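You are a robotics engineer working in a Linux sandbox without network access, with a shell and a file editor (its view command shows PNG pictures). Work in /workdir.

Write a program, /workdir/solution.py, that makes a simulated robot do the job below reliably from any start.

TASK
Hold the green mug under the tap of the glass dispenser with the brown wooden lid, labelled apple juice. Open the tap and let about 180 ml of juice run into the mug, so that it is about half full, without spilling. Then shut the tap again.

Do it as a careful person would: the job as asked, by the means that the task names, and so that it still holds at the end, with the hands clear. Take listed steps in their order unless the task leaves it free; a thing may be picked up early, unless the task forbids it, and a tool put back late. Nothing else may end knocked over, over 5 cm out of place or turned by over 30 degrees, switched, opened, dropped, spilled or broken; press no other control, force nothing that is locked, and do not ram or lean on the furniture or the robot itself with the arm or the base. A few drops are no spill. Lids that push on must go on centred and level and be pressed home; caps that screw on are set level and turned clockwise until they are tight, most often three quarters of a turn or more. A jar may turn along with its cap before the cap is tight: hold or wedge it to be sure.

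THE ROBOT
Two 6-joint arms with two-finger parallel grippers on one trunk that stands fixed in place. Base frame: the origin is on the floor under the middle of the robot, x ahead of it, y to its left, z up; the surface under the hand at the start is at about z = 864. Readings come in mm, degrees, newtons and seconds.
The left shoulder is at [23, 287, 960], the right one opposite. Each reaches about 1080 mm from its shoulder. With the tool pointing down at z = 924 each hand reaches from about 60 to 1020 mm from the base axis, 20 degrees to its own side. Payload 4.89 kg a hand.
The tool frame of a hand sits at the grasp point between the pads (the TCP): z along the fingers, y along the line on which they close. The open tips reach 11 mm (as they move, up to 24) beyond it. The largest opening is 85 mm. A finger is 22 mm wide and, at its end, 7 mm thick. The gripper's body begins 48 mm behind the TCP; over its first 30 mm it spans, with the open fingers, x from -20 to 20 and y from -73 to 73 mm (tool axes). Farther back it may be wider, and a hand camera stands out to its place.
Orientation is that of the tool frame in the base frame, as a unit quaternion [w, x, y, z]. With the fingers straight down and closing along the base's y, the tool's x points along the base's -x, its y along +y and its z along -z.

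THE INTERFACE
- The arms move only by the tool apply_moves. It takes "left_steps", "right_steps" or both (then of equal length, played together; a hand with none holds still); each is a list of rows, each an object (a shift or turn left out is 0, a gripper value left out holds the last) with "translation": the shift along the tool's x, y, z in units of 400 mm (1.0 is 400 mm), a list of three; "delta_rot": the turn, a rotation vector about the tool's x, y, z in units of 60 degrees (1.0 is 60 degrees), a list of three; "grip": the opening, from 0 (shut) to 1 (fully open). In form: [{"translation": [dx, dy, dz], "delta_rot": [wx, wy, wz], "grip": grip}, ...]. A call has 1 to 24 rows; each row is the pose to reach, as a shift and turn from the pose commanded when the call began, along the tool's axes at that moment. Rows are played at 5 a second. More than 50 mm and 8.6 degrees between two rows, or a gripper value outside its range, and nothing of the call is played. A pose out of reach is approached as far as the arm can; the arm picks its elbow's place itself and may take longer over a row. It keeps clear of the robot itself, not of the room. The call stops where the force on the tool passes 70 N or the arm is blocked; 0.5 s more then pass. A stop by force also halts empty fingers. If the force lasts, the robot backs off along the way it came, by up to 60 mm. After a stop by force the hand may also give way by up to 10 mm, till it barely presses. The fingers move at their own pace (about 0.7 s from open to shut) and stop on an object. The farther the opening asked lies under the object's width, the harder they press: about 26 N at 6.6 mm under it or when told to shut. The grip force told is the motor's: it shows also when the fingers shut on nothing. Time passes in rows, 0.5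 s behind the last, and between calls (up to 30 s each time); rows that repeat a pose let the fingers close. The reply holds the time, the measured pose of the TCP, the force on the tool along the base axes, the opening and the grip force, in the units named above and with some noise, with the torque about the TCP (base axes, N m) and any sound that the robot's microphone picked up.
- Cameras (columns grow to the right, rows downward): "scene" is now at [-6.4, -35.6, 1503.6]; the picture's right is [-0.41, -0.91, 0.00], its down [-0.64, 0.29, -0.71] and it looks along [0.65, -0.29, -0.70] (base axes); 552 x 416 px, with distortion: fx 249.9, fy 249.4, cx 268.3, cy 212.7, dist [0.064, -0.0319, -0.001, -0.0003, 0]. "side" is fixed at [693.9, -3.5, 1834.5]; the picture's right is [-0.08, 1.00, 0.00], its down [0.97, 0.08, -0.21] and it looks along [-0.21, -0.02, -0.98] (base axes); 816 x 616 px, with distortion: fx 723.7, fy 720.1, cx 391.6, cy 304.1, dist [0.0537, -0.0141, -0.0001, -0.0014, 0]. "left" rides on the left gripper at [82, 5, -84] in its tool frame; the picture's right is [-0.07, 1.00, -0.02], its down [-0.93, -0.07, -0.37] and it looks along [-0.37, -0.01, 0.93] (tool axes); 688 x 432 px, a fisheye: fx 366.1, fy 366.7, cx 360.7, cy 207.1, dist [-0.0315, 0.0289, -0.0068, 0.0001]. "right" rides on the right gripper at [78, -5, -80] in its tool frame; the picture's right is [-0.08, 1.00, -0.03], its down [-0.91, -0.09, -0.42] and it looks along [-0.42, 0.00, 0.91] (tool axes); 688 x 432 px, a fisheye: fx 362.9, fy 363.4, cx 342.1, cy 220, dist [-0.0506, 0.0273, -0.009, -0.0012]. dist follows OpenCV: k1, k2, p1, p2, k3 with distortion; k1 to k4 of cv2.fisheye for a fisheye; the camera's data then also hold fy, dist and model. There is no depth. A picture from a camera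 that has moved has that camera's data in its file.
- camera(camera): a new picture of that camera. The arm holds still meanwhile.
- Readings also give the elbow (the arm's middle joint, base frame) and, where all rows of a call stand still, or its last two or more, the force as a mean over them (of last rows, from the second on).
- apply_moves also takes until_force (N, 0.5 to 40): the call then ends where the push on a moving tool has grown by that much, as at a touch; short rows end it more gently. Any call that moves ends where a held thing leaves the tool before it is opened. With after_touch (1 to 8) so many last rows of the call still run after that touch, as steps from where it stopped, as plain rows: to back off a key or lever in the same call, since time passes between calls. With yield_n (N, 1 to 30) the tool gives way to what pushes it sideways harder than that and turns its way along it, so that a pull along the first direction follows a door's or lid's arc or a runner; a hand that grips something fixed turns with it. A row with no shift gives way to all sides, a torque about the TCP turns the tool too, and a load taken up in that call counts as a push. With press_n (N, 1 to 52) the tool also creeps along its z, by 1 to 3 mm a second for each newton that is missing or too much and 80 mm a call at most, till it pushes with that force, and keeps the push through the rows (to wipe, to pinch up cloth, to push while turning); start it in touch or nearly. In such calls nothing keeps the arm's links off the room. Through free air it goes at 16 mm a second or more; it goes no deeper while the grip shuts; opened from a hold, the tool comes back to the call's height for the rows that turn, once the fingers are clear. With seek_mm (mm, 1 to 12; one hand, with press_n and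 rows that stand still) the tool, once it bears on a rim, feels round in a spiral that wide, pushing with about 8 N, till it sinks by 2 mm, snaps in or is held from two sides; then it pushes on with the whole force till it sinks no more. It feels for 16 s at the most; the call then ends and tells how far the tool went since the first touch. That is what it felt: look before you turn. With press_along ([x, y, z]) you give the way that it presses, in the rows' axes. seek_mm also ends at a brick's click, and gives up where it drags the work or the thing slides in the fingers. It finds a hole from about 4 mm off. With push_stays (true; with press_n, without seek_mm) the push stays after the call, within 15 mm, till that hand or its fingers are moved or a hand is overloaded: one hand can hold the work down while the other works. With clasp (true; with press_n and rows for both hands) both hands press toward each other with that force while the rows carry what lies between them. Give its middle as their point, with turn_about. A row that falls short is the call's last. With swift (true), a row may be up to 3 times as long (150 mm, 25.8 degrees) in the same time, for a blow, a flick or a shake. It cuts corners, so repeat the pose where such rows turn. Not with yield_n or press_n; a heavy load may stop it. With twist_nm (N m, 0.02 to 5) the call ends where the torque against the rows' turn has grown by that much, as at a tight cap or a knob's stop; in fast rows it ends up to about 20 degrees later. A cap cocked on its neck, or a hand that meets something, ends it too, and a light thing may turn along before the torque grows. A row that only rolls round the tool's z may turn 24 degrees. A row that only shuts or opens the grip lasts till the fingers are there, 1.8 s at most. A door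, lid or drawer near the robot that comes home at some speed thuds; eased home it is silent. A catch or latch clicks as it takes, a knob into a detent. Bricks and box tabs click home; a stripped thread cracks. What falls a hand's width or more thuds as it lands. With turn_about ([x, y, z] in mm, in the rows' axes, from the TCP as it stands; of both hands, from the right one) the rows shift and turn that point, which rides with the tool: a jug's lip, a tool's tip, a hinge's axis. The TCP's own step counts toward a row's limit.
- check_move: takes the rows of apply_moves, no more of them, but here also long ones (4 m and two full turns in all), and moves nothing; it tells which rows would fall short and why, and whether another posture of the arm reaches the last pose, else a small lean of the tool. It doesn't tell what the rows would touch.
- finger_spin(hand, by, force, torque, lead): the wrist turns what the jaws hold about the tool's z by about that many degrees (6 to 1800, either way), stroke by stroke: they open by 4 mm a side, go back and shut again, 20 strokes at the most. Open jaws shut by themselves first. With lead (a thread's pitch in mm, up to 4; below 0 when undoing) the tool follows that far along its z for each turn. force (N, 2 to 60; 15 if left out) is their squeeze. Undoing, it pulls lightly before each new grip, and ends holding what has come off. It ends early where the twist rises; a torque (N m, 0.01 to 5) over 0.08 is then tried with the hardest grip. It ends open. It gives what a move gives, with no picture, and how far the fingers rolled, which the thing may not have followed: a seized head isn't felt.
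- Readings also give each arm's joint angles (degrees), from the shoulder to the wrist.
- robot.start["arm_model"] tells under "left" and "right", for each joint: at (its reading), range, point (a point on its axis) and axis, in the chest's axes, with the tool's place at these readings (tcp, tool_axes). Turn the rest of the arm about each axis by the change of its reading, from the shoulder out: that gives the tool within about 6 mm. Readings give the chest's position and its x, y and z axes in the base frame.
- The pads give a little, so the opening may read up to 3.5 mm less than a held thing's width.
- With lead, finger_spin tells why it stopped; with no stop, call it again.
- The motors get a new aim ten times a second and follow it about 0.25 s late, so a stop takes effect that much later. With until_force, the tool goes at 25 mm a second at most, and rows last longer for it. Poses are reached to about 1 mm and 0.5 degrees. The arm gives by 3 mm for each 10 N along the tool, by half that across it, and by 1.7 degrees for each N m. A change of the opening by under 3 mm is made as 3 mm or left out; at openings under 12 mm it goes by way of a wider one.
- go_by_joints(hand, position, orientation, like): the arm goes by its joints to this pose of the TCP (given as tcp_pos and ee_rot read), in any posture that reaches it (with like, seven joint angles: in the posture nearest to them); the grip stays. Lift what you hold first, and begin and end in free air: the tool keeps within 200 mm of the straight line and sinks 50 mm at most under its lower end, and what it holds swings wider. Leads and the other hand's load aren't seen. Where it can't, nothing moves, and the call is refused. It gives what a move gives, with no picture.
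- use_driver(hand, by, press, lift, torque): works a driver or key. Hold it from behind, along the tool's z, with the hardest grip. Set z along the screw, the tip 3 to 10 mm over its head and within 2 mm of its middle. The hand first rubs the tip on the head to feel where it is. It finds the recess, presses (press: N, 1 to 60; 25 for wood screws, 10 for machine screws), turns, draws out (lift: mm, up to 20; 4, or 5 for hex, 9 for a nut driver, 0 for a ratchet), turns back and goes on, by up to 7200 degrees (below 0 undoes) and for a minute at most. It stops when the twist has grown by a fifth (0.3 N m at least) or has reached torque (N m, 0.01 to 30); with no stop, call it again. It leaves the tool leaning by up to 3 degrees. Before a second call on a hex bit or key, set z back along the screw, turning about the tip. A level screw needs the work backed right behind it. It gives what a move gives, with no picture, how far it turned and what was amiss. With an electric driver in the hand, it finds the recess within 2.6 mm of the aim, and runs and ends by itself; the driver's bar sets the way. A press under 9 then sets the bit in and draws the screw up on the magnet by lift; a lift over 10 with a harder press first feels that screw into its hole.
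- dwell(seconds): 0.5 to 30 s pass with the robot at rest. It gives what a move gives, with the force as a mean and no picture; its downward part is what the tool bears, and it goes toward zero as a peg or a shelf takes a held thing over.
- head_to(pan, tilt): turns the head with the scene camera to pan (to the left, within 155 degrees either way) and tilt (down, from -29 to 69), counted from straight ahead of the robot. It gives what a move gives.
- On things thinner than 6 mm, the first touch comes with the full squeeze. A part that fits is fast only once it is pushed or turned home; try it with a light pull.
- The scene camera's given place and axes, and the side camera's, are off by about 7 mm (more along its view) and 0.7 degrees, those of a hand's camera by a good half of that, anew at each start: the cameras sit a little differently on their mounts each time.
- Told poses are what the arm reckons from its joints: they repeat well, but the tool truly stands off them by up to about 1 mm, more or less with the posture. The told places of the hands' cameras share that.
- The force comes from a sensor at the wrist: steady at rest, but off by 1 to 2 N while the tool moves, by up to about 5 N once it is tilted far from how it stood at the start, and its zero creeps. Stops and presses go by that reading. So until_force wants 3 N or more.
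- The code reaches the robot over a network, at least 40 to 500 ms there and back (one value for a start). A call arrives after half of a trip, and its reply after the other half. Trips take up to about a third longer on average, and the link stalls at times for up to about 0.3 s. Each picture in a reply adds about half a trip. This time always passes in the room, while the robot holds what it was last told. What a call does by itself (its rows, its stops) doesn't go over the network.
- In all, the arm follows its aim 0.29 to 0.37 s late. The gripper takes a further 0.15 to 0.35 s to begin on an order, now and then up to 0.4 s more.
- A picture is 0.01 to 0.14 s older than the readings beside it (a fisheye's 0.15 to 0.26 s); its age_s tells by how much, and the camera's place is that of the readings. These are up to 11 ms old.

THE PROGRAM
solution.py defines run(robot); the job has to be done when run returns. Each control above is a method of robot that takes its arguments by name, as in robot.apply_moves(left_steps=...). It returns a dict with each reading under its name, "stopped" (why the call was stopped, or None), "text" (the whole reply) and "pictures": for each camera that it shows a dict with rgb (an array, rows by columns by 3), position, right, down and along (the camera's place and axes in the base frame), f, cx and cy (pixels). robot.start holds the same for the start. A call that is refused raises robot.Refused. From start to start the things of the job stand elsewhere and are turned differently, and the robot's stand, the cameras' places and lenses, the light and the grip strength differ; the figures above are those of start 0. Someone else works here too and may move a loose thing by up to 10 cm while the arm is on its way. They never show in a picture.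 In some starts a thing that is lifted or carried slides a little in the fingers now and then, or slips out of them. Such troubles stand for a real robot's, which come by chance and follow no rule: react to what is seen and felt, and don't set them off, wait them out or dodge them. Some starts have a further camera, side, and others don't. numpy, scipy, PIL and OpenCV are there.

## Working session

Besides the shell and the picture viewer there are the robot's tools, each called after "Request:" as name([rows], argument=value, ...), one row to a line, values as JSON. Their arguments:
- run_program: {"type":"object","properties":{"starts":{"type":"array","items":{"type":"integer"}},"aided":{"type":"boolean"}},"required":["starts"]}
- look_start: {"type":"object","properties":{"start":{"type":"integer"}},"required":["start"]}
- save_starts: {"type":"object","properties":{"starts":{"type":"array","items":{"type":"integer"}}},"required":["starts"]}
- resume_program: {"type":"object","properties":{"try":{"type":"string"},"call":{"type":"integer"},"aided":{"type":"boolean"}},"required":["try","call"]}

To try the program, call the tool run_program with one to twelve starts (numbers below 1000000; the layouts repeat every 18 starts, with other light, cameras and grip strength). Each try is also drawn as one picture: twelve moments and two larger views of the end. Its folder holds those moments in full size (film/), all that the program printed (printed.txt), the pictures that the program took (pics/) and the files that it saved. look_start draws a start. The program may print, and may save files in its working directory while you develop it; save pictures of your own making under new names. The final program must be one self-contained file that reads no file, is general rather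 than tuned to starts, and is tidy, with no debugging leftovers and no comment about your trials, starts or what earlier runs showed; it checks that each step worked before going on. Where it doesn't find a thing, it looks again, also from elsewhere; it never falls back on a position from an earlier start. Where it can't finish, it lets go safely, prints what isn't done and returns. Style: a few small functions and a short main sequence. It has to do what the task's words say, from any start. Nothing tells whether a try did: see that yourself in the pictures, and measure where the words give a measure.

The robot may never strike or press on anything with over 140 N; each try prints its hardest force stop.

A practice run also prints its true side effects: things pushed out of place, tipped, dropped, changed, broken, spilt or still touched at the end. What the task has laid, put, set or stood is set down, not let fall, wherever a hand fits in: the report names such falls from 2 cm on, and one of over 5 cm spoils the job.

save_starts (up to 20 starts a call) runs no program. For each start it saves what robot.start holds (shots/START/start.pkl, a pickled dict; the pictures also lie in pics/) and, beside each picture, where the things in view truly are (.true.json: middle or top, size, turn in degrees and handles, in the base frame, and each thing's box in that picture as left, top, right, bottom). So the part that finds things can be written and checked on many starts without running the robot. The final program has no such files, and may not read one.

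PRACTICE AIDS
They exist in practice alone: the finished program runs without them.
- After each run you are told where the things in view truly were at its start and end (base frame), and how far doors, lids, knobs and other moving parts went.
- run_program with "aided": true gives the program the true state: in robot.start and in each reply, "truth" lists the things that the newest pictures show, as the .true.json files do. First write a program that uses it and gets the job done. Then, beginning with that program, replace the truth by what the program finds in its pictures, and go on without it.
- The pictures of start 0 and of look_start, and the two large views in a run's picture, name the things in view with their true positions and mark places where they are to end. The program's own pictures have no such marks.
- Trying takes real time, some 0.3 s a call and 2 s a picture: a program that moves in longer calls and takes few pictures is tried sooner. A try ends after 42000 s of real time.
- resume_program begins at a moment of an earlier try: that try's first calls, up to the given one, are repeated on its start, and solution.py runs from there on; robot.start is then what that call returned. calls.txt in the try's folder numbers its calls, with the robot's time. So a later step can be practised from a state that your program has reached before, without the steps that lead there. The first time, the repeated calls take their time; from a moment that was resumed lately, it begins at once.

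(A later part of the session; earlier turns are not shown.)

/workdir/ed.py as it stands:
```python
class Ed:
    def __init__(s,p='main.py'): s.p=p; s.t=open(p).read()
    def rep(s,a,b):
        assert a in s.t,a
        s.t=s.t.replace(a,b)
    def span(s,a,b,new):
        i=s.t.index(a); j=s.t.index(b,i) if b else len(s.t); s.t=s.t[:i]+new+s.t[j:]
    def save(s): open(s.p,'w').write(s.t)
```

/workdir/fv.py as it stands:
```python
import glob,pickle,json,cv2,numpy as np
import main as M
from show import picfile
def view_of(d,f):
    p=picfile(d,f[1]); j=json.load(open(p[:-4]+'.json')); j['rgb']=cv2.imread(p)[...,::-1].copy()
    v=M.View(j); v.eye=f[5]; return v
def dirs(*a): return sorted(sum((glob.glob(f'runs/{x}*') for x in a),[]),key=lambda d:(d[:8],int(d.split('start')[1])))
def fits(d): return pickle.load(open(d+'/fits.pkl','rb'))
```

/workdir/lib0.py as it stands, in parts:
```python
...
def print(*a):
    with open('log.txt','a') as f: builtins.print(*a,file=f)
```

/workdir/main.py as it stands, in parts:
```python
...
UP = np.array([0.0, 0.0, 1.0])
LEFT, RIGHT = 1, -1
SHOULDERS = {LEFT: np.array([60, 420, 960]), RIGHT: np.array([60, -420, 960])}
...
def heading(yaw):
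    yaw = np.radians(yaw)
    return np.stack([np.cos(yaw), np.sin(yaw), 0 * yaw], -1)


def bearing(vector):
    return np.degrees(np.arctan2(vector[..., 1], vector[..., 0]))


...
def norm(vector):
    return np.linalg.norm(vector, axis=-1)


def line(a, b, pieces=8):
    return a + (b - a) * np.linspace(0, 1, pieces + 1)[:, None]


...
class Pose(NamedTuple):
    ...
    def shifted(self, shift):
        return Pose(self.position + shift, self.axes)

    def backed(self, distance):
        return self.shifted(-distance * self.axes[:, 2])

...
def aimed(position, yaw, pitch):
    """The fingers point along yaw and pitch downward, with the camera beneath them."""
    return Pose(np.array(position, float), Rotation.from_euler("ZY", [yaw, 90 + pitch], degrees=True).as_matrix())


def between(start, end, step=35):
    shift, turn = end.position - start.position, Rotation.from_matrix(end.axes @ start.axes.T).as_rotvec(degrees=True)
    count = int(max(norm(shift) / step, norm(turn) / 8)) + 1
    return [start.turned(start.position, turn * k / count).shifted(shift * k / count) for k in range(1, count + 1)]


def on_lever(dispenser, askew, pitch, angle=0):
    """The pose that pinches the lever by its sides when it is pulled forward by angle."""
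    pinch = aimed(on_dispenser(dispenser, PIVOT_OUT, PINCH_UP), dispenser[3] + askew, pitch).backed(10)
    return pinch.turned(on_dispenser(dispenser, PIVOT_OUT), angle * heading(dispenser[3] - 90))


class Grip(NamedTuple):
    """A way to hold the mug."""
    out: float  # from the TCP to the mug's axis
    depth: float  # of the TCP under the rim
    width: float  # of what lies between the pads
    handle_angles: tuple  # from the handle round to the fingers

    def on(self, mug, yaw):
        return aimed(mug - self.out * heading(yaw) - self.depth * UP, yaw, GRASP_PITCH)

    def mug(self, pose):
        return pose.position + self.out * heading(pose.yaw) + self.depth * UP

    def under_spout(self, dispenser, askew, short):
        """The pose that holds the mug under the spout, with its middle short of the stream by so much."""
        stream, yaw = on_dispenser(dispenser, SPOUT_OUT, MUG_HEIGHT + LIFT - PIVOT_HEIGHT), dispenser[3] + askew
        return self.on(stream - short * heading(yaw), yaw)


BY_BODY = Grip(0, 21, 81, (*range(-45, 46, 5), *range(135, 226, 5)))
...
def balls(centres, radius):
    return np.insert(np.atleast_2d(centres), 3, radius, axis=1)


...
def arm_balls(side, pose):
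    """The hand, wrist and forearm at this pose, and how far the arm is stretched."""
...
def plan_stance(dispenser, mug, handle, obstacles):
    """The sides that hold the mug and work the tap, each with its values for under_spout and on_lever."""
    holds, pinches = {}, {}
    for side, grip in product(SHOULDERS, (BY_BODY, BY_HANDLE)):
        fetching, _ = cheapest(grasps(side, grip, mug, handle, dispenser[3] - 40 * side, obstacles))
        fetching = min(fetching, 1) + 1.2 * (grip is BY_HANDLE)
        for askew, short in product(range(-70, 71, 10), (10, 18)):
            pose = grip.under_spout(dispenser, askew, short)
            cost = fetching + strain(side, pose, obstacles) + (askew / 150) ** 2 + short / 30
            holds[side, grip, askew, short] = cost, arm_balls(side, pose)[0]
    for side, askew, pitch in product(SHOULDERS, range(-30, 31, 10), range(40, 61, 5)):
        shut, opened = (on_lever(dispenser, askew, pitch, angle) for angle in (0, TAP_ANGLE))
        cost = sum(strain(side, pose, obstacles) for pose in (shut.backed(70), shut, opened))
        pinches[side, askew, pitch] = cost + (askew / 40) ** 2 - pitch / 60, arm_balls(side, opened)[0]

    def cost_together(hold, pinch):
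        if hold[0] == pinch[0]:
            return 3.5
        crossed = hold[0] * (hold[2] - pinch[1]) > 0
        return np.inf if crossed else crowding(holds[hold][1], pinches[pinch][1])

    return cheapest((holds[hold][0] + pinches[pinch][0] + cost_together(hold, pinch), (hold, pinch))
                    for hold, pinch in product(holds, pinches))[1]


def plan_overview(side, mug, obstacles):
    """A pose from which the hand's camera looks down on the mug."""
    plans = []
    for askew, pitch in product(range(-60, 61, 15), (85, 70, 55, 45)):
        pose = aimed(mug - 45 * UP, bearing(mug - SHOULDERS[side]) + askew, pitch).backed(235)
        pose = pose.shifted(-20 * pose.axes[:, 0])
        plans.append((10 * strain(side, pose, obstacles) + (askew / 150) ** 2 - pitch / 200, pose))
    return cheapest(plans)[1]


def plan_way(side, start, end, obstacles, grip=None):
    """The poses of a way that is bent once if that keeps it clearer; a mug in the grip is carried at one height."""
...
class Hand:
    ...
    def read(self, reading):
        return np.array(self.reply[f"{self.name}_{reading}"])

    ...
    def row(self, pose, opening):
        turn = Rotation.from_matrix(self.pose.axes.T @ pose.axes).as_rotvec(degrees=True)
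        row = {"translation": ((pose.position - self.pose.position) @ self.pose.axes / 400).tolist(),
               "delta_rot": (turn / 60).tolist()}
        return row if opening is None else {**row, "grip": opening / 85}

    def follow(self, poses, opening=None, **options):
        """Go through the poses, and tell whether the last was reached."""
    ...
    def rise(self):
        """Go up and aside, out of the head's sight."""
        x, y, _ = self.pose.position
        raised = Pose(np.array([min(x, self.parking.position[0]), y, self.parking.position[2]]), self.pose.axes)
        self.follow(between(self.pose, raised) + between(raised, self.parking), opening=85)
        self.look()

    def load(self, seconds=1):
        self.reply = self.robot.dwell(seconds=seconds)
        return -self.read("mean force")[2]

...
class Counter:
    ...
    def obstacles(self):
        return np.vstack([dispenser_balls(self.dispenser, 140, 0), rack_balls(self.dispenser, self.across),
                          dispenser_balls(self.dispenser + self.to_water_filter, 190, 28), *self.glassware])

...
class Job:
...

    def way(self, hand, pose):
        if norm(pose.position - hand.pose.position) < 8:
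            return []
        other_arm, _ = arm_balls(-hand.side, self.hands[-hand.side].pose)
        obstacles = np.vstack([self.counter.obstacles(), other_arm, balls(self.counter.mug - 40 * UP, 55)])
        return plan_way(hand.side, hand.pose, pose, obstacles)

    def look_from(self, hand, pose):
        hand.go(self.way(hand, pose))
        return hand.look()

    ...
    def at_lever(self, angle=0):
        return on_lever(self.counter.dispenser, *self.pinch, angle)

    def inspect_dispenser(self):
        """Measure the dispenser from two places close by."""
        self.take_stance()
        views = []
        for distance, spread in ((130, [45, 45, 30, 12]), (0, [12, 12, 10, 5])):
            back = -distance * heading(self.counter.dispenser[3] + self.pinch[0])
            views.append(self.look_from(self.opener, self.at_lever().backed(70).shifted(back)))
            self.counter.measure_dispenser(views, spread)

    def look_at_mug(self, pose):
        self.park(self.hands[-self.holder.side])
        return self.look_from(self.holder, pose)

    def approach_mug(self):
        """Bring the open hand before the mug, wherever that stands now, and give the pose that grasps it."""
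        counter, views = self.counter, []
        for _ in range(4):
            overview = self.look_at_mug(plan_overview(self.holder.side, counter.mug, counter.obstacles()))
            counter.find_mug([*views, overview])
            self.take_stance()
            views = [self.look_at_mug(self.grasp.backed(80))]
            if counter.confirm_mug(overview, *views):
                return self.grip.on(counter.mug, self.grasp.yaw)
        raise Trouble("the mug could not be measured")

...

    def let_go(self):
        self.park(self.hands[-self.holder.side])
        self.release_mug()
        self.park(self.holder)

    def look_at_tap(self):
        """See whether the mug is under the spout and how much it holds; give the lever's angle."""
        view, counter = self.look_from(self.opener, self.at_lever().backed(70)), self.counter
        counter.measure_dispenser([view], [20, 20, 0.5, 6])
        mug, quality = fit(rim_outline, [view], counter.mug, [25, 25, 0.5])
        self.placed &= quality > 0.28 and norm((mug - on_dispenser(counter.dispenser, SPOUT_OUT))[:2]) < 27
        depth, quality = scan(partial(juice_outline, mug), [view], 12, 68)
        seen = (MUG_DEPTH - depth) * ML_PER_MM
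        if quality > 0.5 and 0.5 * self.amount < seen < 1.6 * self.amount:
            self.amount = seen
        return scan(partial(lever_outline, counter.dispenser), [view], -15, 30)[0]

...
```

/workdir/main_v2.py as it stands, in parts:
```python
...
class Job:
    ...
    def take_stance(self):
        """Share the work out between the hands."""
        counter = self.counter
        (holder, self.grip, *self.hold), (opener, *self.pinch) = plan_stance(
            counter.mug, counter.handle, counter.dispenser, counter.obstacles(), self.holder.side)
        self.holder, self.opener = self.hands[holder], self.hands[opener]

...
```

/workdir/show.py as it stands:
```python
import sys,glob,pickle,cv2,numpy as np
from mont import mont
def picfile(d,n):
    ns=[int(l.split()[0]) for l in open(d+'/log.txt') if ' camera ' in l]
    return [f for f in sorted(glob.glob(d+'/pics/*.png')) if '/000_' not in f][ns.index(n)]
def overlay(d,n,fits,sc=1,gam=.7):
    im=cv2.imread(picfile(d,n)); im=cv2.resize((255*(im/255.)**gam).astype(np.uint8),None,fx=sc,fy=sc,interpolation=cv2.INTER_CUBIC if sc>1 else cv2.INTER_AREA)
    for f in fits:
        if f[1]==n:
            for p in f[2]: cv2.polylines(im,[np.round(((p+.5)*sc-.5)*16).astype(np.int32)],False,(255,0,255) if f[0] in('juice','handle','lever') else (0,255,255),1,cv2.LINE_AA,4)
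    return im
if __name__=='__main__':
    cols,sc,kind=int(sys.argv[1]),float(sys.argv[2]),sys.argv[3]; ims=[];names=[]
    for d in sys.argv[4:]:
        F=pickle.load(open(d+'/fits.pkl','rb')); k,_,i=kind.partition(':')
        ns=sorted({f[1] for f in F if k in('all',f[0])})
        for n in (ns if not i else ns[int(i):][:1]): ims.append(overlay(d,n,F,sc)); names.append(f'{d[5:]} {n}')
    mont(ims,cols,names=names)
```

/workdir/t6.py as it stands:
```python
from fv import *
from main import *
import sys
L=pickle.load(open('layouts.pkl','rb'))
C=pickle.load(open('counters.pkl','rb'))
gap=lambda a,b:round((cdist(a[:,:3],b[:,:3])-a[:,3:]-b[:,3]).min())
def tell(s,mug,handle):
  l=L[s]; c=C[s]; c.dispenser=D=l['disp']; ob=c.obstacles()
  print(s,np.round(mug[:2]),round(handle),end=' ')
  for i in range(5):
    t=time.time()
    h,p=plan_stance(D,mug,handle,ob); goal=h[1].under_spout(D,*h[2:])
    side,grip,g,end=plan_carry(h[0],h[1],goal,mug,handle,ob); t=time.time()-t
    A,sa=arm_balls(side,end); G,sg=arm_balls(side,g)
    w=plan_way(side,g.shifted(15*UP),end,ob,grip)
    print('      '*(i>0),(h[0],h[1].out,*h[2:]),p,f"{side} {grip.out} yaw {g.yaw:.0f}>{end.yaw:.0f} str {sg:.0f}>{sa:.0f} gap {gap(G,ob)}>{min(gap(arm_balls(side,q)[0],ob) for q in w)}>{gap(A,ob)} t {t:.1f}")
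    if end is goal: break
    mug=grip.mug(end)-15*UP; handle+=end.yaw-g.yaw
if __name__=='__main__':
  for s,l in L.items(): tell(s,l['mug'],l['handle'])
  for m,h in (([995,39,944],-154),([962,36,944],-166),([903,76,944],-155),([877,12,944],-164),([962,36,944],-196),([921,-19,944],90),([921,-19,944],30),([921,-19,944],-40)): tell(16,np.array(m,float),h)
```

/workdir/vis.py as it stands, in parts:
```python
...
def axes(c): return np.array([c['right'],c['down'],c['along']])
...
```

View /workdir/pics/m.png

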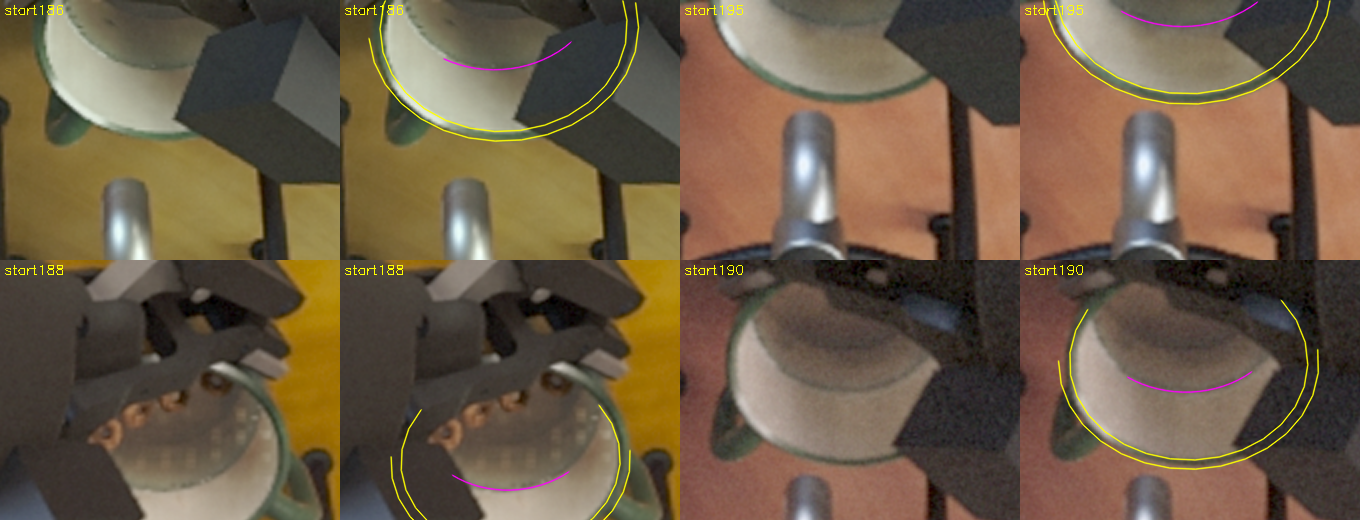

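```bash
cd /workdir && cat > t20.py <<'E'
from fv import *
from main import *
rows={}
for p in glob.glob('runs/*/pics/000_[lr]*.json')+glob.glob('shots/*/pics/000_[lr]*t.json'):
    if 'true' in p: continue
    j=json.load(open(p)); k=(p.split('/')[1].split('start')[-1],p[-10:])
    a=np.array(j['along'])*[-1,1,-1]; rows[k]=np.degrees(np.arctan2(-a[0],a[2]))-np.degrees(j['cy']/j['fy'])
r=np.array(sorted(rows.values())); print(len(r),'top edge angle from tool z',np.percentile(r,[0,5,25,50,75,95,100]).round(1), rows.get(('195','right.json')), rows.get(('186','right.json')), rows.get(('192','right.json')))
E
python3 t20.py; cat > x3.py <<'E'

def run(robot):
    job = Job(robot)
    for hand in job.hands.values():
        hand.parking = aimed([330, 450 * hand.side, 1320], -10 * hand.side, 62)
        hand.rise()
    hand = job.hands[RIGHT]; out = []
    for x in (330, 400, 500, 700):
        for y in (-400, -280, -150, 0, 150, 280):
            for yaw in (-90, -60, -30, 0, 60, 90, 120, 150):
                g = BY_BODY.on(np.array([x, y, 950.]), yaw)
                o = aimed([x, y, 905.], bearing(np.array([x, y, 0]) - SHOULDERS[RIGHT]), 85).backed(260)
                r = robot.check_move(right_steps=[hand.row(p, None) for p in (o, g.backed(80), g)])
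                out.append((x, y, yaw, r["text"]))
    import pickle; pickle.dump(out, open('chk.pkl', 'wb'))
E
cat main.py x3.py > solution.py
```

```text
112 top edge angle from tool z [-15.5 -13.   -9.6  -7.4  -5.2  -2.9  -1.8] -3.041958164534474 -4.972918853107025 -7.9269211373602495
```

Request:
run_program(starts=[3], aided=true)

```text
start 3: the program ran to its end; ended at 38 s after 198 calls; force stops 0; side effects: none; picture: runs/021_start3/film.png
truly, at the start (base frame, mm): mug middle [661.0, 62.0, 898.0], turned -135.0 degrees; juice glass middle [653.0, 168.0, 902.0], turned -144.0 degrees; mini cherry jam middle [635.0, -170.0, 876.0], turned -35.0 degrees; juice glass middle [669.0, 263.0, 902.0], turned -160.0 degrees
truly, at the end (base frame, mm): mug middle [661.0, 62.0, 898.0], turned -135.0 degrees
```

```bash
cd /workdir && cat > t21.py <<'E'
import pickle,re,collections
from main import *
o=pickle.load(open('runs/021_start3/chk.pkl','rb'))
K={}
for x,y,yaw,t in o: K.setdefault(re.sub(r'-?[\d.]+','#',t)[:230],[]).append(t)
for i,(k,v) in enumerate(K.items()): print(i,len(v),v[0][:260].replace('\n',' '))
ks=list(K)
print('        ',*[f'{a:7}' for a in (-90,-60,-30,0,60,90,120,150)])
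for i in range(0,len(o),8):
    print(f'{o[i][0]} {o[i][1]:4}',*[f"{ks.index(re.sub(r'-?[0-9.]+','#',t)[:230]):3}/{arm_balls(-1,BY_BODY.on(np.array([x,y,950.]),yaw))[1]:3.0f}" for x,y,yaw,t in o[i:i+8]])
E
python3 t21.py
```

```text
0 138 every row is in reach
1 2 right hand would fall short: row 2, 3 (row 2: the arm would meet the robot's body; short by 129.0 mm and 37.0 degrees; another posture of the arm reaches the last pose)
2 6 right hand would fall short: row 2, 3 (row 2: the arm would meet the robot's body; short by 154.0 mm and 35.0 degrees; no clear posture reaches the last pose from here; it does with the tool turned by [0.0, 30.0, 0.0] degrees about the base axes)
3 2 right hand would fall short: row 2, 3 (row 2: joint 6 at its end (1 is at the shoulder); short by 4.0 mm and 3.0 degrees; no clear posture reaches the last pose from here; it does with the tool turned by [9.0, -5.0, -11.0] degrees about the base axes)
4 10 right hand would fall short: row 2, 3 (row 2: the arm would meet the other arm; short by 49.0 mm and 29.0 degrees; another posture of the arm reaches the last pose)
5 1 right hand would fall short: row 3 (row 3: the arm would meet the robot's body; short by 54.0 mm and 0.0 degrees; no clear posture reaches the last pose from here; it does with the tool turned by [-5.0, -9.0, -11.0] degrees about the base axes)
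6 9 right hand would fall short: row 2, 3 (row 2: the arm would meet the other arm; short by 108.0 mm and 68.0 degrees; no clear posture reaches the last pose from here; it does with the tool turned by [-5.0, 9.0, -11.0] degrees about the base axes)
7 3 right hand would fall short: row 2, 3 (row 2: the arm would meet the other arm; short by 89.0 mm and 73.0 degrees; no clear posture reaches the last pose from here)
8 7 right hand would fall short: row 2, 3 (row 2: joint 3 at its end (1 is at the shoulder); short by 32.0 mm and 21.0 degrees; another posture of the arm reaches the last pose)
9 1 right hand would fall short: row 2, 3 (row 2: joint 3 at its end (1 is at the shoulder); short by 104.0 mm and 80.0 degrees; no clear posture reaches the last pose from here)
10 6 right hand would fall short: row 2 (row 2: joint 3 at its end (1 is at the shoulder); short by 17.0 mm and 10.0 degrees; another posture of the arm reaches the last pose)
11 4 right hand would fall short: row 1, 2, 3 (row 1: joint 3 at its end (1 is at the shoulder); short by 11.0 mm and 1.0 degrees; no clear posture reaches the last pose from here)
12 1 right hand would fall short: row 1, 2, 3 (row 1: joint 3 at its end (1 is at the shoulder); short by 11.0 mm and 1.0 degrees; another posture of the arm reaches the last pose)
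13 2 right hand would fall short: row 1, 2, 3 (row 1: joint 3 at its end (1 is at the shoulder); short by 11.0 mm and 1.0 degrees; no clear posture reaches the last pose from here; it does with the tool turned by [18.0, -10.0, -22.0] degrees about the base axes)
             -90     -60     -30       0      60      90     120     150
330 -400   0/260   0/157   1/ 69   2/156   2/218   0/287   0/352   3/395
330 -280   0/355   0/261   0/159   2/ 74   2/174   0/243   0/324   0/390
330 -150   0/464   4/384   0/280   0/190   5/126   0/217   0/323   0/414
330    0   4/597   6/528   4/427   0/334   0/233   0/266   0/363   0/474
330  150   4/735   6/673   6/576   6/480   0/373   0/385   0/453   0/562
330  280   7/857   7/799   7/705   6/608   4/498   0/503   0/556   0/655
400 -400   0/310   0/207   2/120   1/ 81   0/239   0/332   0/408   0/458
400 -280   0/395   0/294   0/197   2/120   0/185   0/289   0/383   0/453
400 -150   0/497   0/408   0/305   0/223   0/182   0/272   0/383   0/475
400    0   0/625   4/546   4/444   0/357   0/278   0/321   0/421   0/530
400  150   4/759   4/688   6/588   4/498   0/405   0/427   0/502   0/612
400  280   6/878   8/813   6/715   6/622   0/524   0/537   0/596   0/699
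500 -400   0/393   0/293   0/216   0/172   0/298   0/408   0/495   0/550
500 -280   0/463   0/360   0/273   0/210   0/260   0/370   0/473   0/546
500 -150   0/556   0/458   0/361   0/290   0/274   0/361   0/473   0/565
500    0   0/674   0/586   0/484   0/407   0/353   0/405   0/508   0/614
500  150   8/801   0/721   0/619   0/536   0/464   0/496   0/578   0/688
500  280   9/916   3/842   0/741   0/655   0/572   0/594   0/662   0/768
700 -400   0/575   0/482   0/415   0/382   0/471   0/581   0/678   0/741
700 -280   0/625   0/525   0/450   0/404   0/454   0/555   0/661   0/738
700 -150   0/698   0/596   0/513   0/456   0/469   0/552   0/662   0/753
700    0   8/799   0/700   0/608   0/543   0/525   0/586   0/690  10/792
700  150  11/911  12/818  10/720  10/650  10/609  10/655  10/746  13/853
700  280  11/1015  11/927  13/827   8/753   8/698   8/734   8/813  11/921
```

```bash
cd /workdir && cat > t22.py <<'E'
import pickle
from main import *
gap=lambda a,b:round((cdist(a[:,:3],b[:,:3])-a[:,3:]-b[:,3]).min())
o=pickle.load(open('runs/021_start3/chk.pkl','rb'))
P=arm_balls(1,aimed([330,450,1320],-10,62))[0]; U=balls(line(np.array([110,295,960]),np.array([0,255,1350]),6),60)
R={True:[],False:[]}
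for x,y,yaw,t in o:
    if 'other arm' in t or 'every' in t:
        g=BY_BODY.on(np.array([x,y,950.]),yaw); A=arm_balls(-1,g.backed(80))[0]
        R['other' in t].append((gap(A,U),gap(A,P)))
print('fail',sorted(R[True])[::-1][:14]); print('ok',sorted(R[False])[:14])
for m in ([372,276,950],[450,300,950],[372,150,950]):
  for p in (85,70,55):
    q=aimed(np.array(m)-45*UP,66,p).backed(260); print(m,p,gap(arm_balls(-1,q)[0],P),end='; ')
  print()
E
python3 t22.py
```

```text
fail [(171, 49), (167, 72), (163, 166), (152, 174), (122, 179), (106, 43), (103, 138), (102, 69), (85, 114), (75, 175), (65, 61), (64, 92), (62, 119), (57, 125)]
ok [(63, 149), (86, 103), (101, 152), (115, 277), (132, 201), (135, 240), (153, 291), (155, 230), (166, 117), (172, 114), (175, 214), (180, 304), (185, 166), (188, 278)]
[372, 276, 950] 85 104; [372, 276, 950] 70 183; [372, 276, 950] 55 207; 
[450, 300, 950] 85 119; [450, 300, 950] 70 180; [450, 300, 950] 55 252; 
[372, 150, 950] 85 224; [372, 150, 950] 70 255; [372, 150, 950] 55 256; 
```

```bash
cd /workdir && cat > x3.py <<'E'

def run(robot):
    job = Job(robot)
    for hand in job.hands.values():
        hand.rise()
    hand, left = job.hands[RIGHT], job.hands[LEFT]; rows = {}
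    for park in ((380, 320, -20), (400, 430, -10), (330, 450, -10), (330, 560, 10)):
        left.follow(between(left.pose, aimed([*park[:2], 1320], park[2], 62)))
        print(park, left.read('elbow'), left.read('joint angles'))
        for x in (330, 400, 470):
            for y in (-150, 0, 150, 280):
                s = ''
                for yaw in (-90, -60, -30, 0, 30, 60):
                    g = BY_BODY.on(np.array([x, y, 950.]), yaw)
                    o = aimed([x, y, 905.], bearing(np.array([x, y, 0]) - SHOULDERS[RIGHT]), 70).backed(260)
                    t = robot.check_move(right_steps=[hand.row(p, None) for p in (o, g.backed(80), g)])["text"]
                    s += '.' if 'every' in t else '1' if 'row 1' in t else 'O' if 'other arm' in t else 'B' if 'body' in t else 'j'
                rows.setdefault((x, y), []).append(s)
    for k, v in rows.items(): print(k, *v)
E
cat main.py x3.py > solution.py
```

```text
(no output)
```

Request:
run_program(starts=[3], aided=true)

```text
start 3: the program ran to its end; ended at 56 s after 298 calls; force stops 0; side effects: none; picture: runs/022_start3/film.png
truly, at the start (base frame, mm): mug middle [661.0, 62.0, 898.0], turned -135.0 degrees; juice glass middle [653.0, 168.0, 902.0], turned -144.0 degrees; mini cherry jam middle [635.0, -170.0, 876.0], turned -35.0 degrees; juice glass middle [669.0, 263.0, 902.0], turned -160.0 degrees
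truly, at the end (base frame, mm): mug middle [661.0, 62.0, 898.0], turned -135.0 degrees
(380, 320, -20) [-174.8  321.  1300. ] [-21.4 -36.8   0.   96.7  81.6  71.7 -37.7]
(400, 430, -10) [-115.   248.1 1307. ] [-42.9 -35.3   0.   95.1  77.2  68.  -49.8]
(330, 450, -10) [ -29.9  138.9 1266. ] [-70.9 -43.9   0.   92.6  53.4  62.4 -80. ]
(330, 560, 10) [  17.1  154.2 1289.1] [-79.3 -39.4   0.   94.   65.   64.  -66.9]
(330, -150) ....BB ....BB .O..BB ....BB
(330, 0) ...... ...... OOO... OOO...
(330, 150) ..O... .OOO.. OOOOO. 111111
(330, 280) jjOO.. jOOOO. OOOOOO 111111
(400, -150) ...... ...... ...... ......
(400, 0) ...... ...... OOO... OOO...
(400, 150) j..... j..... OOOOO. OOOO..
(400, 280) Oj.... jjOO.. OOOOO. OOOOO.
(470, -150) ...... ...... ...... ......
(470, 0) ...... ...... ...... .OO...
(470, 150) j..... j..... jOOO.. OOOO..
(470, 280) Oj.... jj.... jjOO.. OOOOO.
```

```bash
cd /workdir && cat > e10.py <<'E'
from ed import Ed
e=Ed()
e.rep('''class Grip(NamedTuple):''','''def before_lever(dispenser, askew, pitch):
    """The pose near that pinch from which the camera sees the lever and down into the mug."""
    pose = on_lever(dispenser, askew, pitch + 5).backed(62)
    return pose.shifted(14 * pose.axes[:, 0])


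class Grip(NamedTuple):''')
e.rep("for pose in (shut.backed(70), shut, opened))","for pose in (before_lever(dispenser, askew, pitch), shut, opened))")
e.rep('''askew, pitch).backed(235)
        pose = pose.shifted(-20 * pose.axes[:, 0])
''','''askew, pitch).backed(255)
        pose = pose.shifted(10 * pose.axes[:, 0])
''')
e.span("    def way(self, hand, pose):","    def look_from(",'''    def obstacles(self, hand):
        other_arm, _ = arm_balls(-hand.side, self.hands[-hand.side].pose)
        return np.vstack([self.counter.obstacles(), other_arm, balls(self.counter.mug - 40 * UP, 55)])

    def way(self, hand, pose):
        there = norm(pose.position - hand.pose.position) < 8
        return [] if there else plan_way(hand.side, hand.pose, pose, self.obstacles(hand))

''')
e.rep('''            back = -distance * heading(self.counter.dispenser[3] + self.pinch[0])
            views.append(self.look_from(self.opener, self.at_lever().backed(70).shifted(back)))
''','''            pose = before_lever(self.counter.dispenser, *self.pinch)
            views.append(self.look_from(self.opener, pose.shifted(-distance * heading(pose.yaw))))
''')
e.span("    def look_at_mug(self","    def approach_mug(","")
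e.rep('''            overview = self.look_at_mug(plan_overview(self.holder.side, counter.mug, counter.obstacles()))
''','''            hand = self.make_room()
            overview = self.look_from(hand, plan_overview(hand.side, counter.mug, self.obstacles(hand)))
''')
e.rep("[self.look_at_mug(self.grasp.backed(80))]","[self.look_from(self.make_room(), self.grasp.backed(80))]")
e.rep('''    def let_go(self):
        self.park(self.hands[-self.holder.side])
''','''    def make_room(self):
        """Park the other hand, and give the one that handles the mug."""
        self.park(self.hands[-self.holder.side])
        return self.holder

    def let_go(self):
        self.make_room()
''')
e.rep('''        view, counter = self.look_from(self.opener, self.at_lever().backed(70)), self.counter
''','''        counter = self.counter
        view = self.look_from(self.opener, before_lever(counter.dispenser, *self.pinch))
''')
e.save()
E
python3 e10.py; cat main.py dev.py > solution.py && python3 -c "import solution" && awk 'length>120' main.py; python3 t6.py | cut -c1-110 | head -19 | awk '{print $1,$5,$6,$7,$8,$9,$10,$11,$12}' | tr '\n' ';'
```

```text
0 (-1, 0, 40, 18) (1, 0, 60) -1;1 (-1, 0, 40, 18) (1, 0, 60) -1;2 (-1, 0, 40, 18) (1, 0, 60) -1;3 (-1, 0, 50, 10) (1, 10, 60) -1;4 -22 (-1, 0, 60, 18) (1, 10, 50);5 (-1, 0, 50, 18) (1, 10, 55) -1;6 (1, 0, -40, 18) (-1, 0, 60) 1;7 (-1, 0, 70, 18) (1, 30, 50) -1;8 (-1, 0, 40, 18) (1, 0, 60) -1;9 (-1, 0, 40, 18) (1, 0, 60) -1;10 (1, 0, -40, 18) (-1, 0, 60) 1;11 (1, 0, -40, 18) (-1, 0, 60) 1;12 110 (-1, 0, 40, 18) (1, 0, 60);13 (-1, 0, 40, 18) (1, 0, 60) -1;14 (-1, 0, 30, 18) (1, -10, 60) -1;15 (1, 0, -40, 18) (-1, 0, 60) 1;16 (-1, 74, 60, 10) (1, 0, 55) -1;(-1, (1, 0, 55) -1 74 yaw 75>55 str;17 (-1, 0, 40, 18) (1, 0, 60) -1;
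```

Request:
run_program(starts=[192,195,202,204,209,214,201,203], aided=true)

```text
start 192: the program ran to its end; ended at 117 s after 69 calls; force stops 0; side effects: none; picture: runs/023_start192/film.png
truly, at the start (base frame, mm): mug middle [437.0, -208.0, 911.0], turned 145.0 degrees; water filter tap middle [600.0, 138.0, 1072.0], turned to 0.0 degrees (shut 0.0, open 60.0); juice glass middle [402.0, 15.0, 915.0], turned -172.0 degrees; juice dispenser tap middle [584.0, -201.0, 1072.0], turned to 0.0 degrees (shut 0.0, open 60.0); juice glass middle [385.0, -84.0, 915.0], turned -174.0 degrees; filter upper tank middle [703.0, 99.0, 1196.0], turned -111.0 degrees; juice dispenser lid middle [675.0, -253.0, 1237.0], turned -120.0 degrees; water jug middle [440.0, 228.0, 950.0], turned -145.0 degrees; water filter middle [677.0, 109.0, 1005.0], turned -111.0 degrees; juice dispenser middle [652.0, -240.0, 1045.0], turned -120.0 degrees; mini cherry jam middle [379.0, -407.0, 891.0], turned -74.0 degrees; mini cherry jam middle [430.0, -409.0, 891.0], turned -74.0 degrees; mini apricot jam middle [378.0, -479.0, 891.0], turned -90.0 degrees
truly, at the end (base frame, mm): mug middle [560.0, -185.0, 911.0], turned 66.0 degrees; juice dispenser lid middle [674.0, -253.0, 1237.0], turned -120.0 degrees; juice dispenser tap middle [583.0, -201.0, 1072.0], turned to 0.0 degrees (shut 0.0, open 60.0); water filter tap middle [600.0, 138.0, 1072.0], turned to 0.0 degrees (shut 0.0, open 60.0); juice dispenser middle [651.0, -240.0, 1045.0], turned -120.0 degrees; water jug middle [440.0, 228.0, 950.0], turned -145.0 degrees; filter upper tank middle [703.0, 99.0, 1196.0], turned -111.0 degrees; granola dispenser lid middle [700.0, -611.0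, 1367.0], turned -95.0 degrees; mini cherry jam middle [379.0, -407.0, 891.0], turned -74.0 degrees; mini cherry jam middle [430.0, -409.0, 891.0], turned -74.0 degrees; coffee mill lid middle [817.0, 313.0, 1227.0], turned -95.0 degrees
truly, parts that move: water filter tap turns from 0 (shut) to 60 (open) degrees: 0 at the start, 0 to 0 on the way, 0 at the end; juice dispenser tap turns from 0 (shut) to 60 (open) degrees: 0 at the start, 0 to 25.9 on the way, 0 at the end; maple syrup pump slides from 0 (shut) to 13 (open) mm: -0 at the start, -0 to -0 on the way, -0 at the end; buffet top drawer slides from 0 (shut) to 380 (open) mm: -0 at the start, -0 to -0 on the way, -0 at the end
Done: about 177 ml are in the mug, the tap is shut.

start 195: the program ran to its end; ended at 153 s after 82 calls; force stops 0; side effects: none; picture: runs/023_start195/film.png
truly, at the start (base frame, mm): mug middle [432.0, 150.0, 907.0], turned 6.0 degrees; juice dispenser lid middle [650.0, 304.0, 1233.0], turned -28.0 degrees; filter upper tank middle [617.0, 595.0, 1192.0], turned -77.0 degrees; water filter tap middle [510.0, 570.0, 1069.0], turned to 0.0 degrees (shut 0.0, open 60.0); juice dispenser middle [638.0, 280.0, 1041.0], turned -28.0 degrees; juice dispenser tap middle [601.0, 211.0, 1069.0], turned to 0.0 degrees (shut 0.0, open 60.0); mini cherry jam middle [363.0, 4.0, 887.0], turned -51.0 degrees; mini cherry jam middle [410.0, 22.0, 887.0], turned -50.0 degrees; water filter middle [590.0, 589.0, 1001.0], turned -77.0 degrees; mini apricot jam middle [390.0, -63.0, 887.0], turned -67.0 degrees; mini apricot jam middle [437.0, -45.0, 887.0], turned -85.0 degrees; granola dispenser crank middle [658.0, -76.0, 1055.0], turned to 0.0 degrees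 (shut 0.0, open 360.0); mini honey middle [414.0, -127.0, 887.0], turned -43.0 degrees; mini honey middle [463.0, -109.0, 887.0], turned -81.0 degrees; jam tray middle [437.0, -82.0, 871.0], turned -68.0 degrees; juice glass middle [403.0, 369.0, 911.0], turned 150.0 degrees
truly, at the end (base frame, mm): mug middle [575.0, 173.0, 907.0], turned -77.0 degrees; juice dispenser lid middle [650.0, 301.0, 1233.0], turned -26.0 degrees; juice dispenser tap middle [600.0, 210.0, 1069.0], turned to 0.0 degrees (shut 0.0, open 60.0); corn flakes dispenser lid middle [748.0, -321.0, 1363.0], turned -87.0 degrees; juice dispenser middle [637.0, 280.0, 1041.0], turned -28.0 degrees; water filter tap middle [510.0, 570.0, 1069.0], turned to 0.0 degrees (shut 0.0, open 60.0); filter upper tank middle [617.0, 595.0, 1192.0], turned -77.0 degrees; corn flakes dispenser crank middle [673.0, -326.0, 1055.0], turned to 0.0 degrees (shut 0.0, open 360.0); juice glass middle [403.0, 369.0, 911.0], turned 150.0 degrees; granola dispenser lid middle [734.0, -72.0, 1363.0], turned -87.0 degrees; cereal bowl middle [452.0, -389.0, 892.0], turned -177.0 degrees
truly, parts that move: water filter tap turns from 0 (shut) to 60 (open) degrees: 0 at the start, 0 to 0 on the way, 0 at the end; juice dispenser tap turns from 0 (shut) to 60 (open) degrees: 0 at the start, 0 to 22.6 on the way, 0 at the end; granola dispenser crank turns from 0 (shut) to 360 (open) degrees: 0 at the start, 0 to 0 on the way, 0 at the end; corn flakes dispenser crank turns from 0 (shut) to 360 (open) degrees: 0 at the start, 0 to 0 on the way, 0 at the end; maple syrup pump slides from 0 (shut) to 13 (open) mm: -0 at the start, -0 to -0 on the way, -0 at the end
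Done: about 186 ml are in the mug, the tap is shut.

start 202: the program ran to its end; ended at 146 s after 82 calls; force stops 0; side effects: none; picture: runs/023_start202/film.png
truly, at the start (base frame, mm): mug middle [619.0, -255.0, 898.0], turned 13.0 degrees; water jug middle [647.0, 150.0, 938.0], turned -134.0 degrees; juice glass middle [644.0, 3.0, 902.0], turned -154.0 degrees; juice glass middle [623.0, -87.0, 902.0], turned -148.0 degrees; water filter tap middle [812.0, -10.0, 1060.0], turned to 0.0 degrees (shut 0.0, open 60.0)
truly, at the end (base frame, mm): mug middle [842.0, -204.0, 898.0], turned 49.0 degrees
truly, parts that move: water filter tap turns from 0 (shut) to 60 (open) degrees: 0 at the start, 0 to 0 on the way, 0 at the end; juice dispenser tap turns from 0 (shut) to 60 (open) degrees: 0 at the start, 0 to 25.1 on the way, 0 at the end; maple syrup pump slides from 0 (shut) to 13 (open) mm: -0 at the start, -0 to -0 on the way, -0 at the end; granola dispenser crank turns from 0 (shut) to 360 (open) degrees: 0 at the start, 0 to 0 on the way, 0 at the end; buffet top drawer slides from 0 (shut) to 380 (open) mm: 75 at the start, 75 to 75 on the way, 75 at the end
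Done: about 182 ml are in the mug, the tap is shut.

start 204: the program ran to its end; ended at 126 s after 69 calls; force stops 0; side effects: none; picture: runs/023_start204/film.png
truly, at the start (base frame, mm): mug middle [798.0, 185.0, 912.0], turned 97.0 degrees
truly, at the end (base frame, mm): mug middle [890.0, 18.0, 912.0], turned 31.0 degrees
truly, parts that move: juice dispenser tap turns from 0 (shut) to 60 (open) degrees: 0 at the start, 0 to 24.7 on the way, 0 at the end; granola dispenser crank turns from 0 (shut) to 360 (open) degrees: 0 at the start, 0 to 0 on the way, 0 at the end; maple syrup pump slides from 0 (shut) to 13 (open) mm: -0 at the start, -0 to -0 on the way, -0 at the end; water filter tap turns from 0 (shut) to 60 (open) degrees: 0 at the start, 0 to 0 on the way, 0 at the end; buffet top drawer slides from 0 (shut) to 380 (open) mm: 74.2 at the start, 74.2 to 74.2 on the way, 74.2 at the end
Done: about 180 ml are in the mug, the tap is shut.

start 209: the program ran to its end; ended at 162 s after 87 calls; force stops 0; side effects: none; picture: runs/023_start209/film.png
truly, at the start (base frame, mm): mug middle [867.0, 123.0, 904.0], turned 131.0 degrees
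truly, at the end (base frame, mm): mug middle [904.0, -116.0, 904.0], turned 127.0 degrees
truly, parts that move: juice dispenser tap turns from 0 (shut) to 60 (open) degrees: 0 at the start, 0 to 25.6 on the way, 0 at the end; granola dispenser crank turns from 0 (shut) to 360 (open) degrees: 0 at the start, 0 to 0 on the way, 0 at the end; maple syrup pump slides from 0 (shut) to 13 (open) mm: -0 at the start, -0 to -0 on the way, -0 at the end; water filter tap turns from 0 (shut) to 60 (open) degrees: 0 at the start, 0 to 0 on the way, 0 at the end; buffet top drawer slides from 0 (shut) to 380 (open) mm: 0 at the start, 0 to 0 on the way, 0 at the end
Done: about 168 ml are in the mug, the tap is shut.

start 214: the program ran to its end; ended at 134 s after 75 calls; force stops 0; side effects: none; picture: runs/023_start214/film.png
truly, at the start (base frame, mm): mug middle [908.0, -24.0, 899.0], turned -141.0 degrees; water jug middle [586.0, 363.0, 938.0], turned -99.0 degrees
truly, at the end (base frame, mm): mug middle [983.0, 168.0, 899.0], turned -91.0 degrees; water jug middle [586.0, 363.0, 938.0], turned -99.0 degrees
truly, parts that move: water filter tap turns from 0 (shut) to 60 (open) degrees: 0 at the start, 0 to 0 on the way, 0 at the end; juice dispenser tap turns from 0 (shut) to 60 (open) degrees: 0 at the start, 0 to 25.9 on the way, 0 at the end; maple syrup pump slides from 0 (shut) to 13 (open) mm: -0 at the start, -0 to -0 on the way, -0 at the end; buffet top drawer slides from 0 (shut) to 380 (open) mm: 0 at the start, 0 to 0 on the way, 0 at the end
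Done: about 167 ml are in the mug, the tap is shut.

start 201: the program ran to its end; ended at 125 s after 68 calls; force stops 0; side effects: none; picture: runs/023_start201/film.png
truly, at the start (base frame, mm): mug middle [661.0, 62.0, 898.0], turned -135.0 degrees; mini cherry jam middle [635.0, -170.0, 876.0], turned -35.0 degrees; mini cherry jam middle [676.0, -140.0, 876.0], turned -35.0 degrees; mini apricot jam middle [679.0, -228.0, 876.0], turned -52.0 degrees; mini apricot jam middle [719.0, -198.0, 876.0], turned -70.0 degrees
truly, at the end (base frame, mm): mug middle [852.0, 162.0, 898.0], turned -122.0 degrees
truly, parts that move: water filter tap turns from 0 (shut) to 60 (open) degrees: 0 at the start, 0 to 0 on the way, 0 at the end; juice dispenser tap turns from 0 (shut) to 60 (open) degrees: 0 at the start, 0 to 25.8 on the way, 0 at the end; maple syrup pump slides from 0 (shut) to 13 (open) mm: -0 at the start, -0 to -0 on the way, -0 at the end; granola dispenser crank turns from 0 (shut) to 360 (open) degrees: 0 at the start, 0 to 0 on the way, 0 at the end; buffet top drawer slides from 0 (shut) to 380 (open) mm: 0 at the start, 0 to 0 on the way, 0 at the end
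Done: about 170 ml are in the mug, the tap is shut.

start 203: the program ran to its end; ended at 96 s after 51 calls; force stops 0; side effects: none; picture: runs/023_start203/film.png
truly, at the start (base frame, mm): mug middle [386.0, -12.0, 912.0], turned 18.0 degrees; filter upper tank middle [562.0, 306.0, 1197.0], turned -141.0 degrees; water filter middle [545.0, 328.0, 1005.0], turned -141.0 degrees; water filter tap middle [493.0, 392.0, 1073.0], turned to 0.0 degrees (shut 0.0, open 60.0); juice dispenser tap middle [535.0, 43.0, 1073.0], turned to 0.0 degrees (shut 0.0, open 60.0); juice dispenser lid middle [613.0, -27.0, 1238.0], turned -132.0 degrees; granola dispenser lid middle [636.0, -366.0, 1368.0], turned -93.0 degrees; granola dispenser crank middle [560.0, -362.0, 1060.0], turned to 0.0 degrees (shut 0.0, open 360.0); maple syrup pump middle [650.0, -180.0, 1043.0], slid to -0.0 (shut 0.0, open 13.0); juice dispenser middle [593.0, -9.0, 1045.0], turned -132.0 degrees; juice glass middle [383.0, 223.0, 916.0], turned -154.0 degrees; mini cherry jam middle [426.0, -225.0, 892.0], turned -115.0 degrees; juice glass middle [373.0, 120.0, 916.0], turned -153.0 degrees; mini cherry jam middle [463.0, -260.0, 892.0], turned -115.0 degrees; mini apricot jam middle [377.0, -278.0, 892.0], turned -132.0 degrees; mini apricot jam middle [413.0, -313.0, 892.0], turned -150.0 degrees
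truly, at the end (base frame, mm): mug middle [329.0, 29.0, 912.0], turned 18.0 degrees; filter upper tank middle [513.0, 293.0, 1197.0], turned -146.0 degrees; granola dispenser lid middle [636.0, -366.0, 1368.0], turned -93.0 degrees; water filter tap middle [451.0, 384.0, 1073.0], turned to 0.0 degrees (shut 0.0, open 60.0); water filter middle [499.0, 316.0, 1005.0], turned -145.0 degrees; granola dispenser crank middle [560.0, -362.0, 1060.0], turned to 0.0 degrees (shut 0.0, open 360.0); corn flakes dispenser lid middle [622.0, -615.0, 1368.0], turned -93.0 degrees; juice dispenser lid middle [613.0, -27.0, 1238.0], turned -132.0 degrees; juice dispenser tap middle [535.0, 43.0, 1073.0], turned to 0.0 degrees (shut 0.0, open 60.0); maple syrup pump middle [650.0, -180.0, 1043.0], slid to -0.0 (shut 0.0, open 13.0); water jug middle [352.0, 466.0, 951.0], turned -143.0 degrees; corn flakes dispenser crank middle [547.0, -611.0, 1060.0], turned to 0.0 degrees (shut 0.0, open 360.0); juice glass middle [383.0, 223.0, 916.0], turned -154.0 degrees; mini apricot jam middle [413.0, -313.0, 892.0], turned -150.0 degrees; mini apricot jam middle [377.0, -278.0, 892.0], turned -132.0 degrees; mini honey middle [367.0, -364.0, 892.0], turned -145.0 degrees
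truly, parts that move: water filter tap turns from 0 (shut) to 60 (open) degrees: 0 at the start, 0 to 0 on the way, 0 at the end; juice dispenser tap turns from 0 (shut) to 60 (open) degrees: 0 at the start, 0 to 0 on the way, 0 at the end; granola dispenser crank turns from 0 (shut) to 360 (open) degrees: 0 at the start, 0 to 0 on the way, 0 at the end; maple syrup pump slides from 0 (shut) to 13 (open) mm: -0 at the start, -0 to -0 on the way, -0 at the end; corn flakes dispenser crank turns from 0 (shut) to 360 (open) degrees: 0 at the start, 0 to 0 on the way, 0 at the end; buffet top drawer slides from 0 (shut) to 380 (open) mm: 0 at the start, 0 to 0 on the way, 0 at the end
Setback: the mug was not seen standing where it was expected.
Setback: the mug was not seen standing where it was expected.
Setback: the mug was not seen standing where it was expected.
Not done: no juice is in the mug.
```

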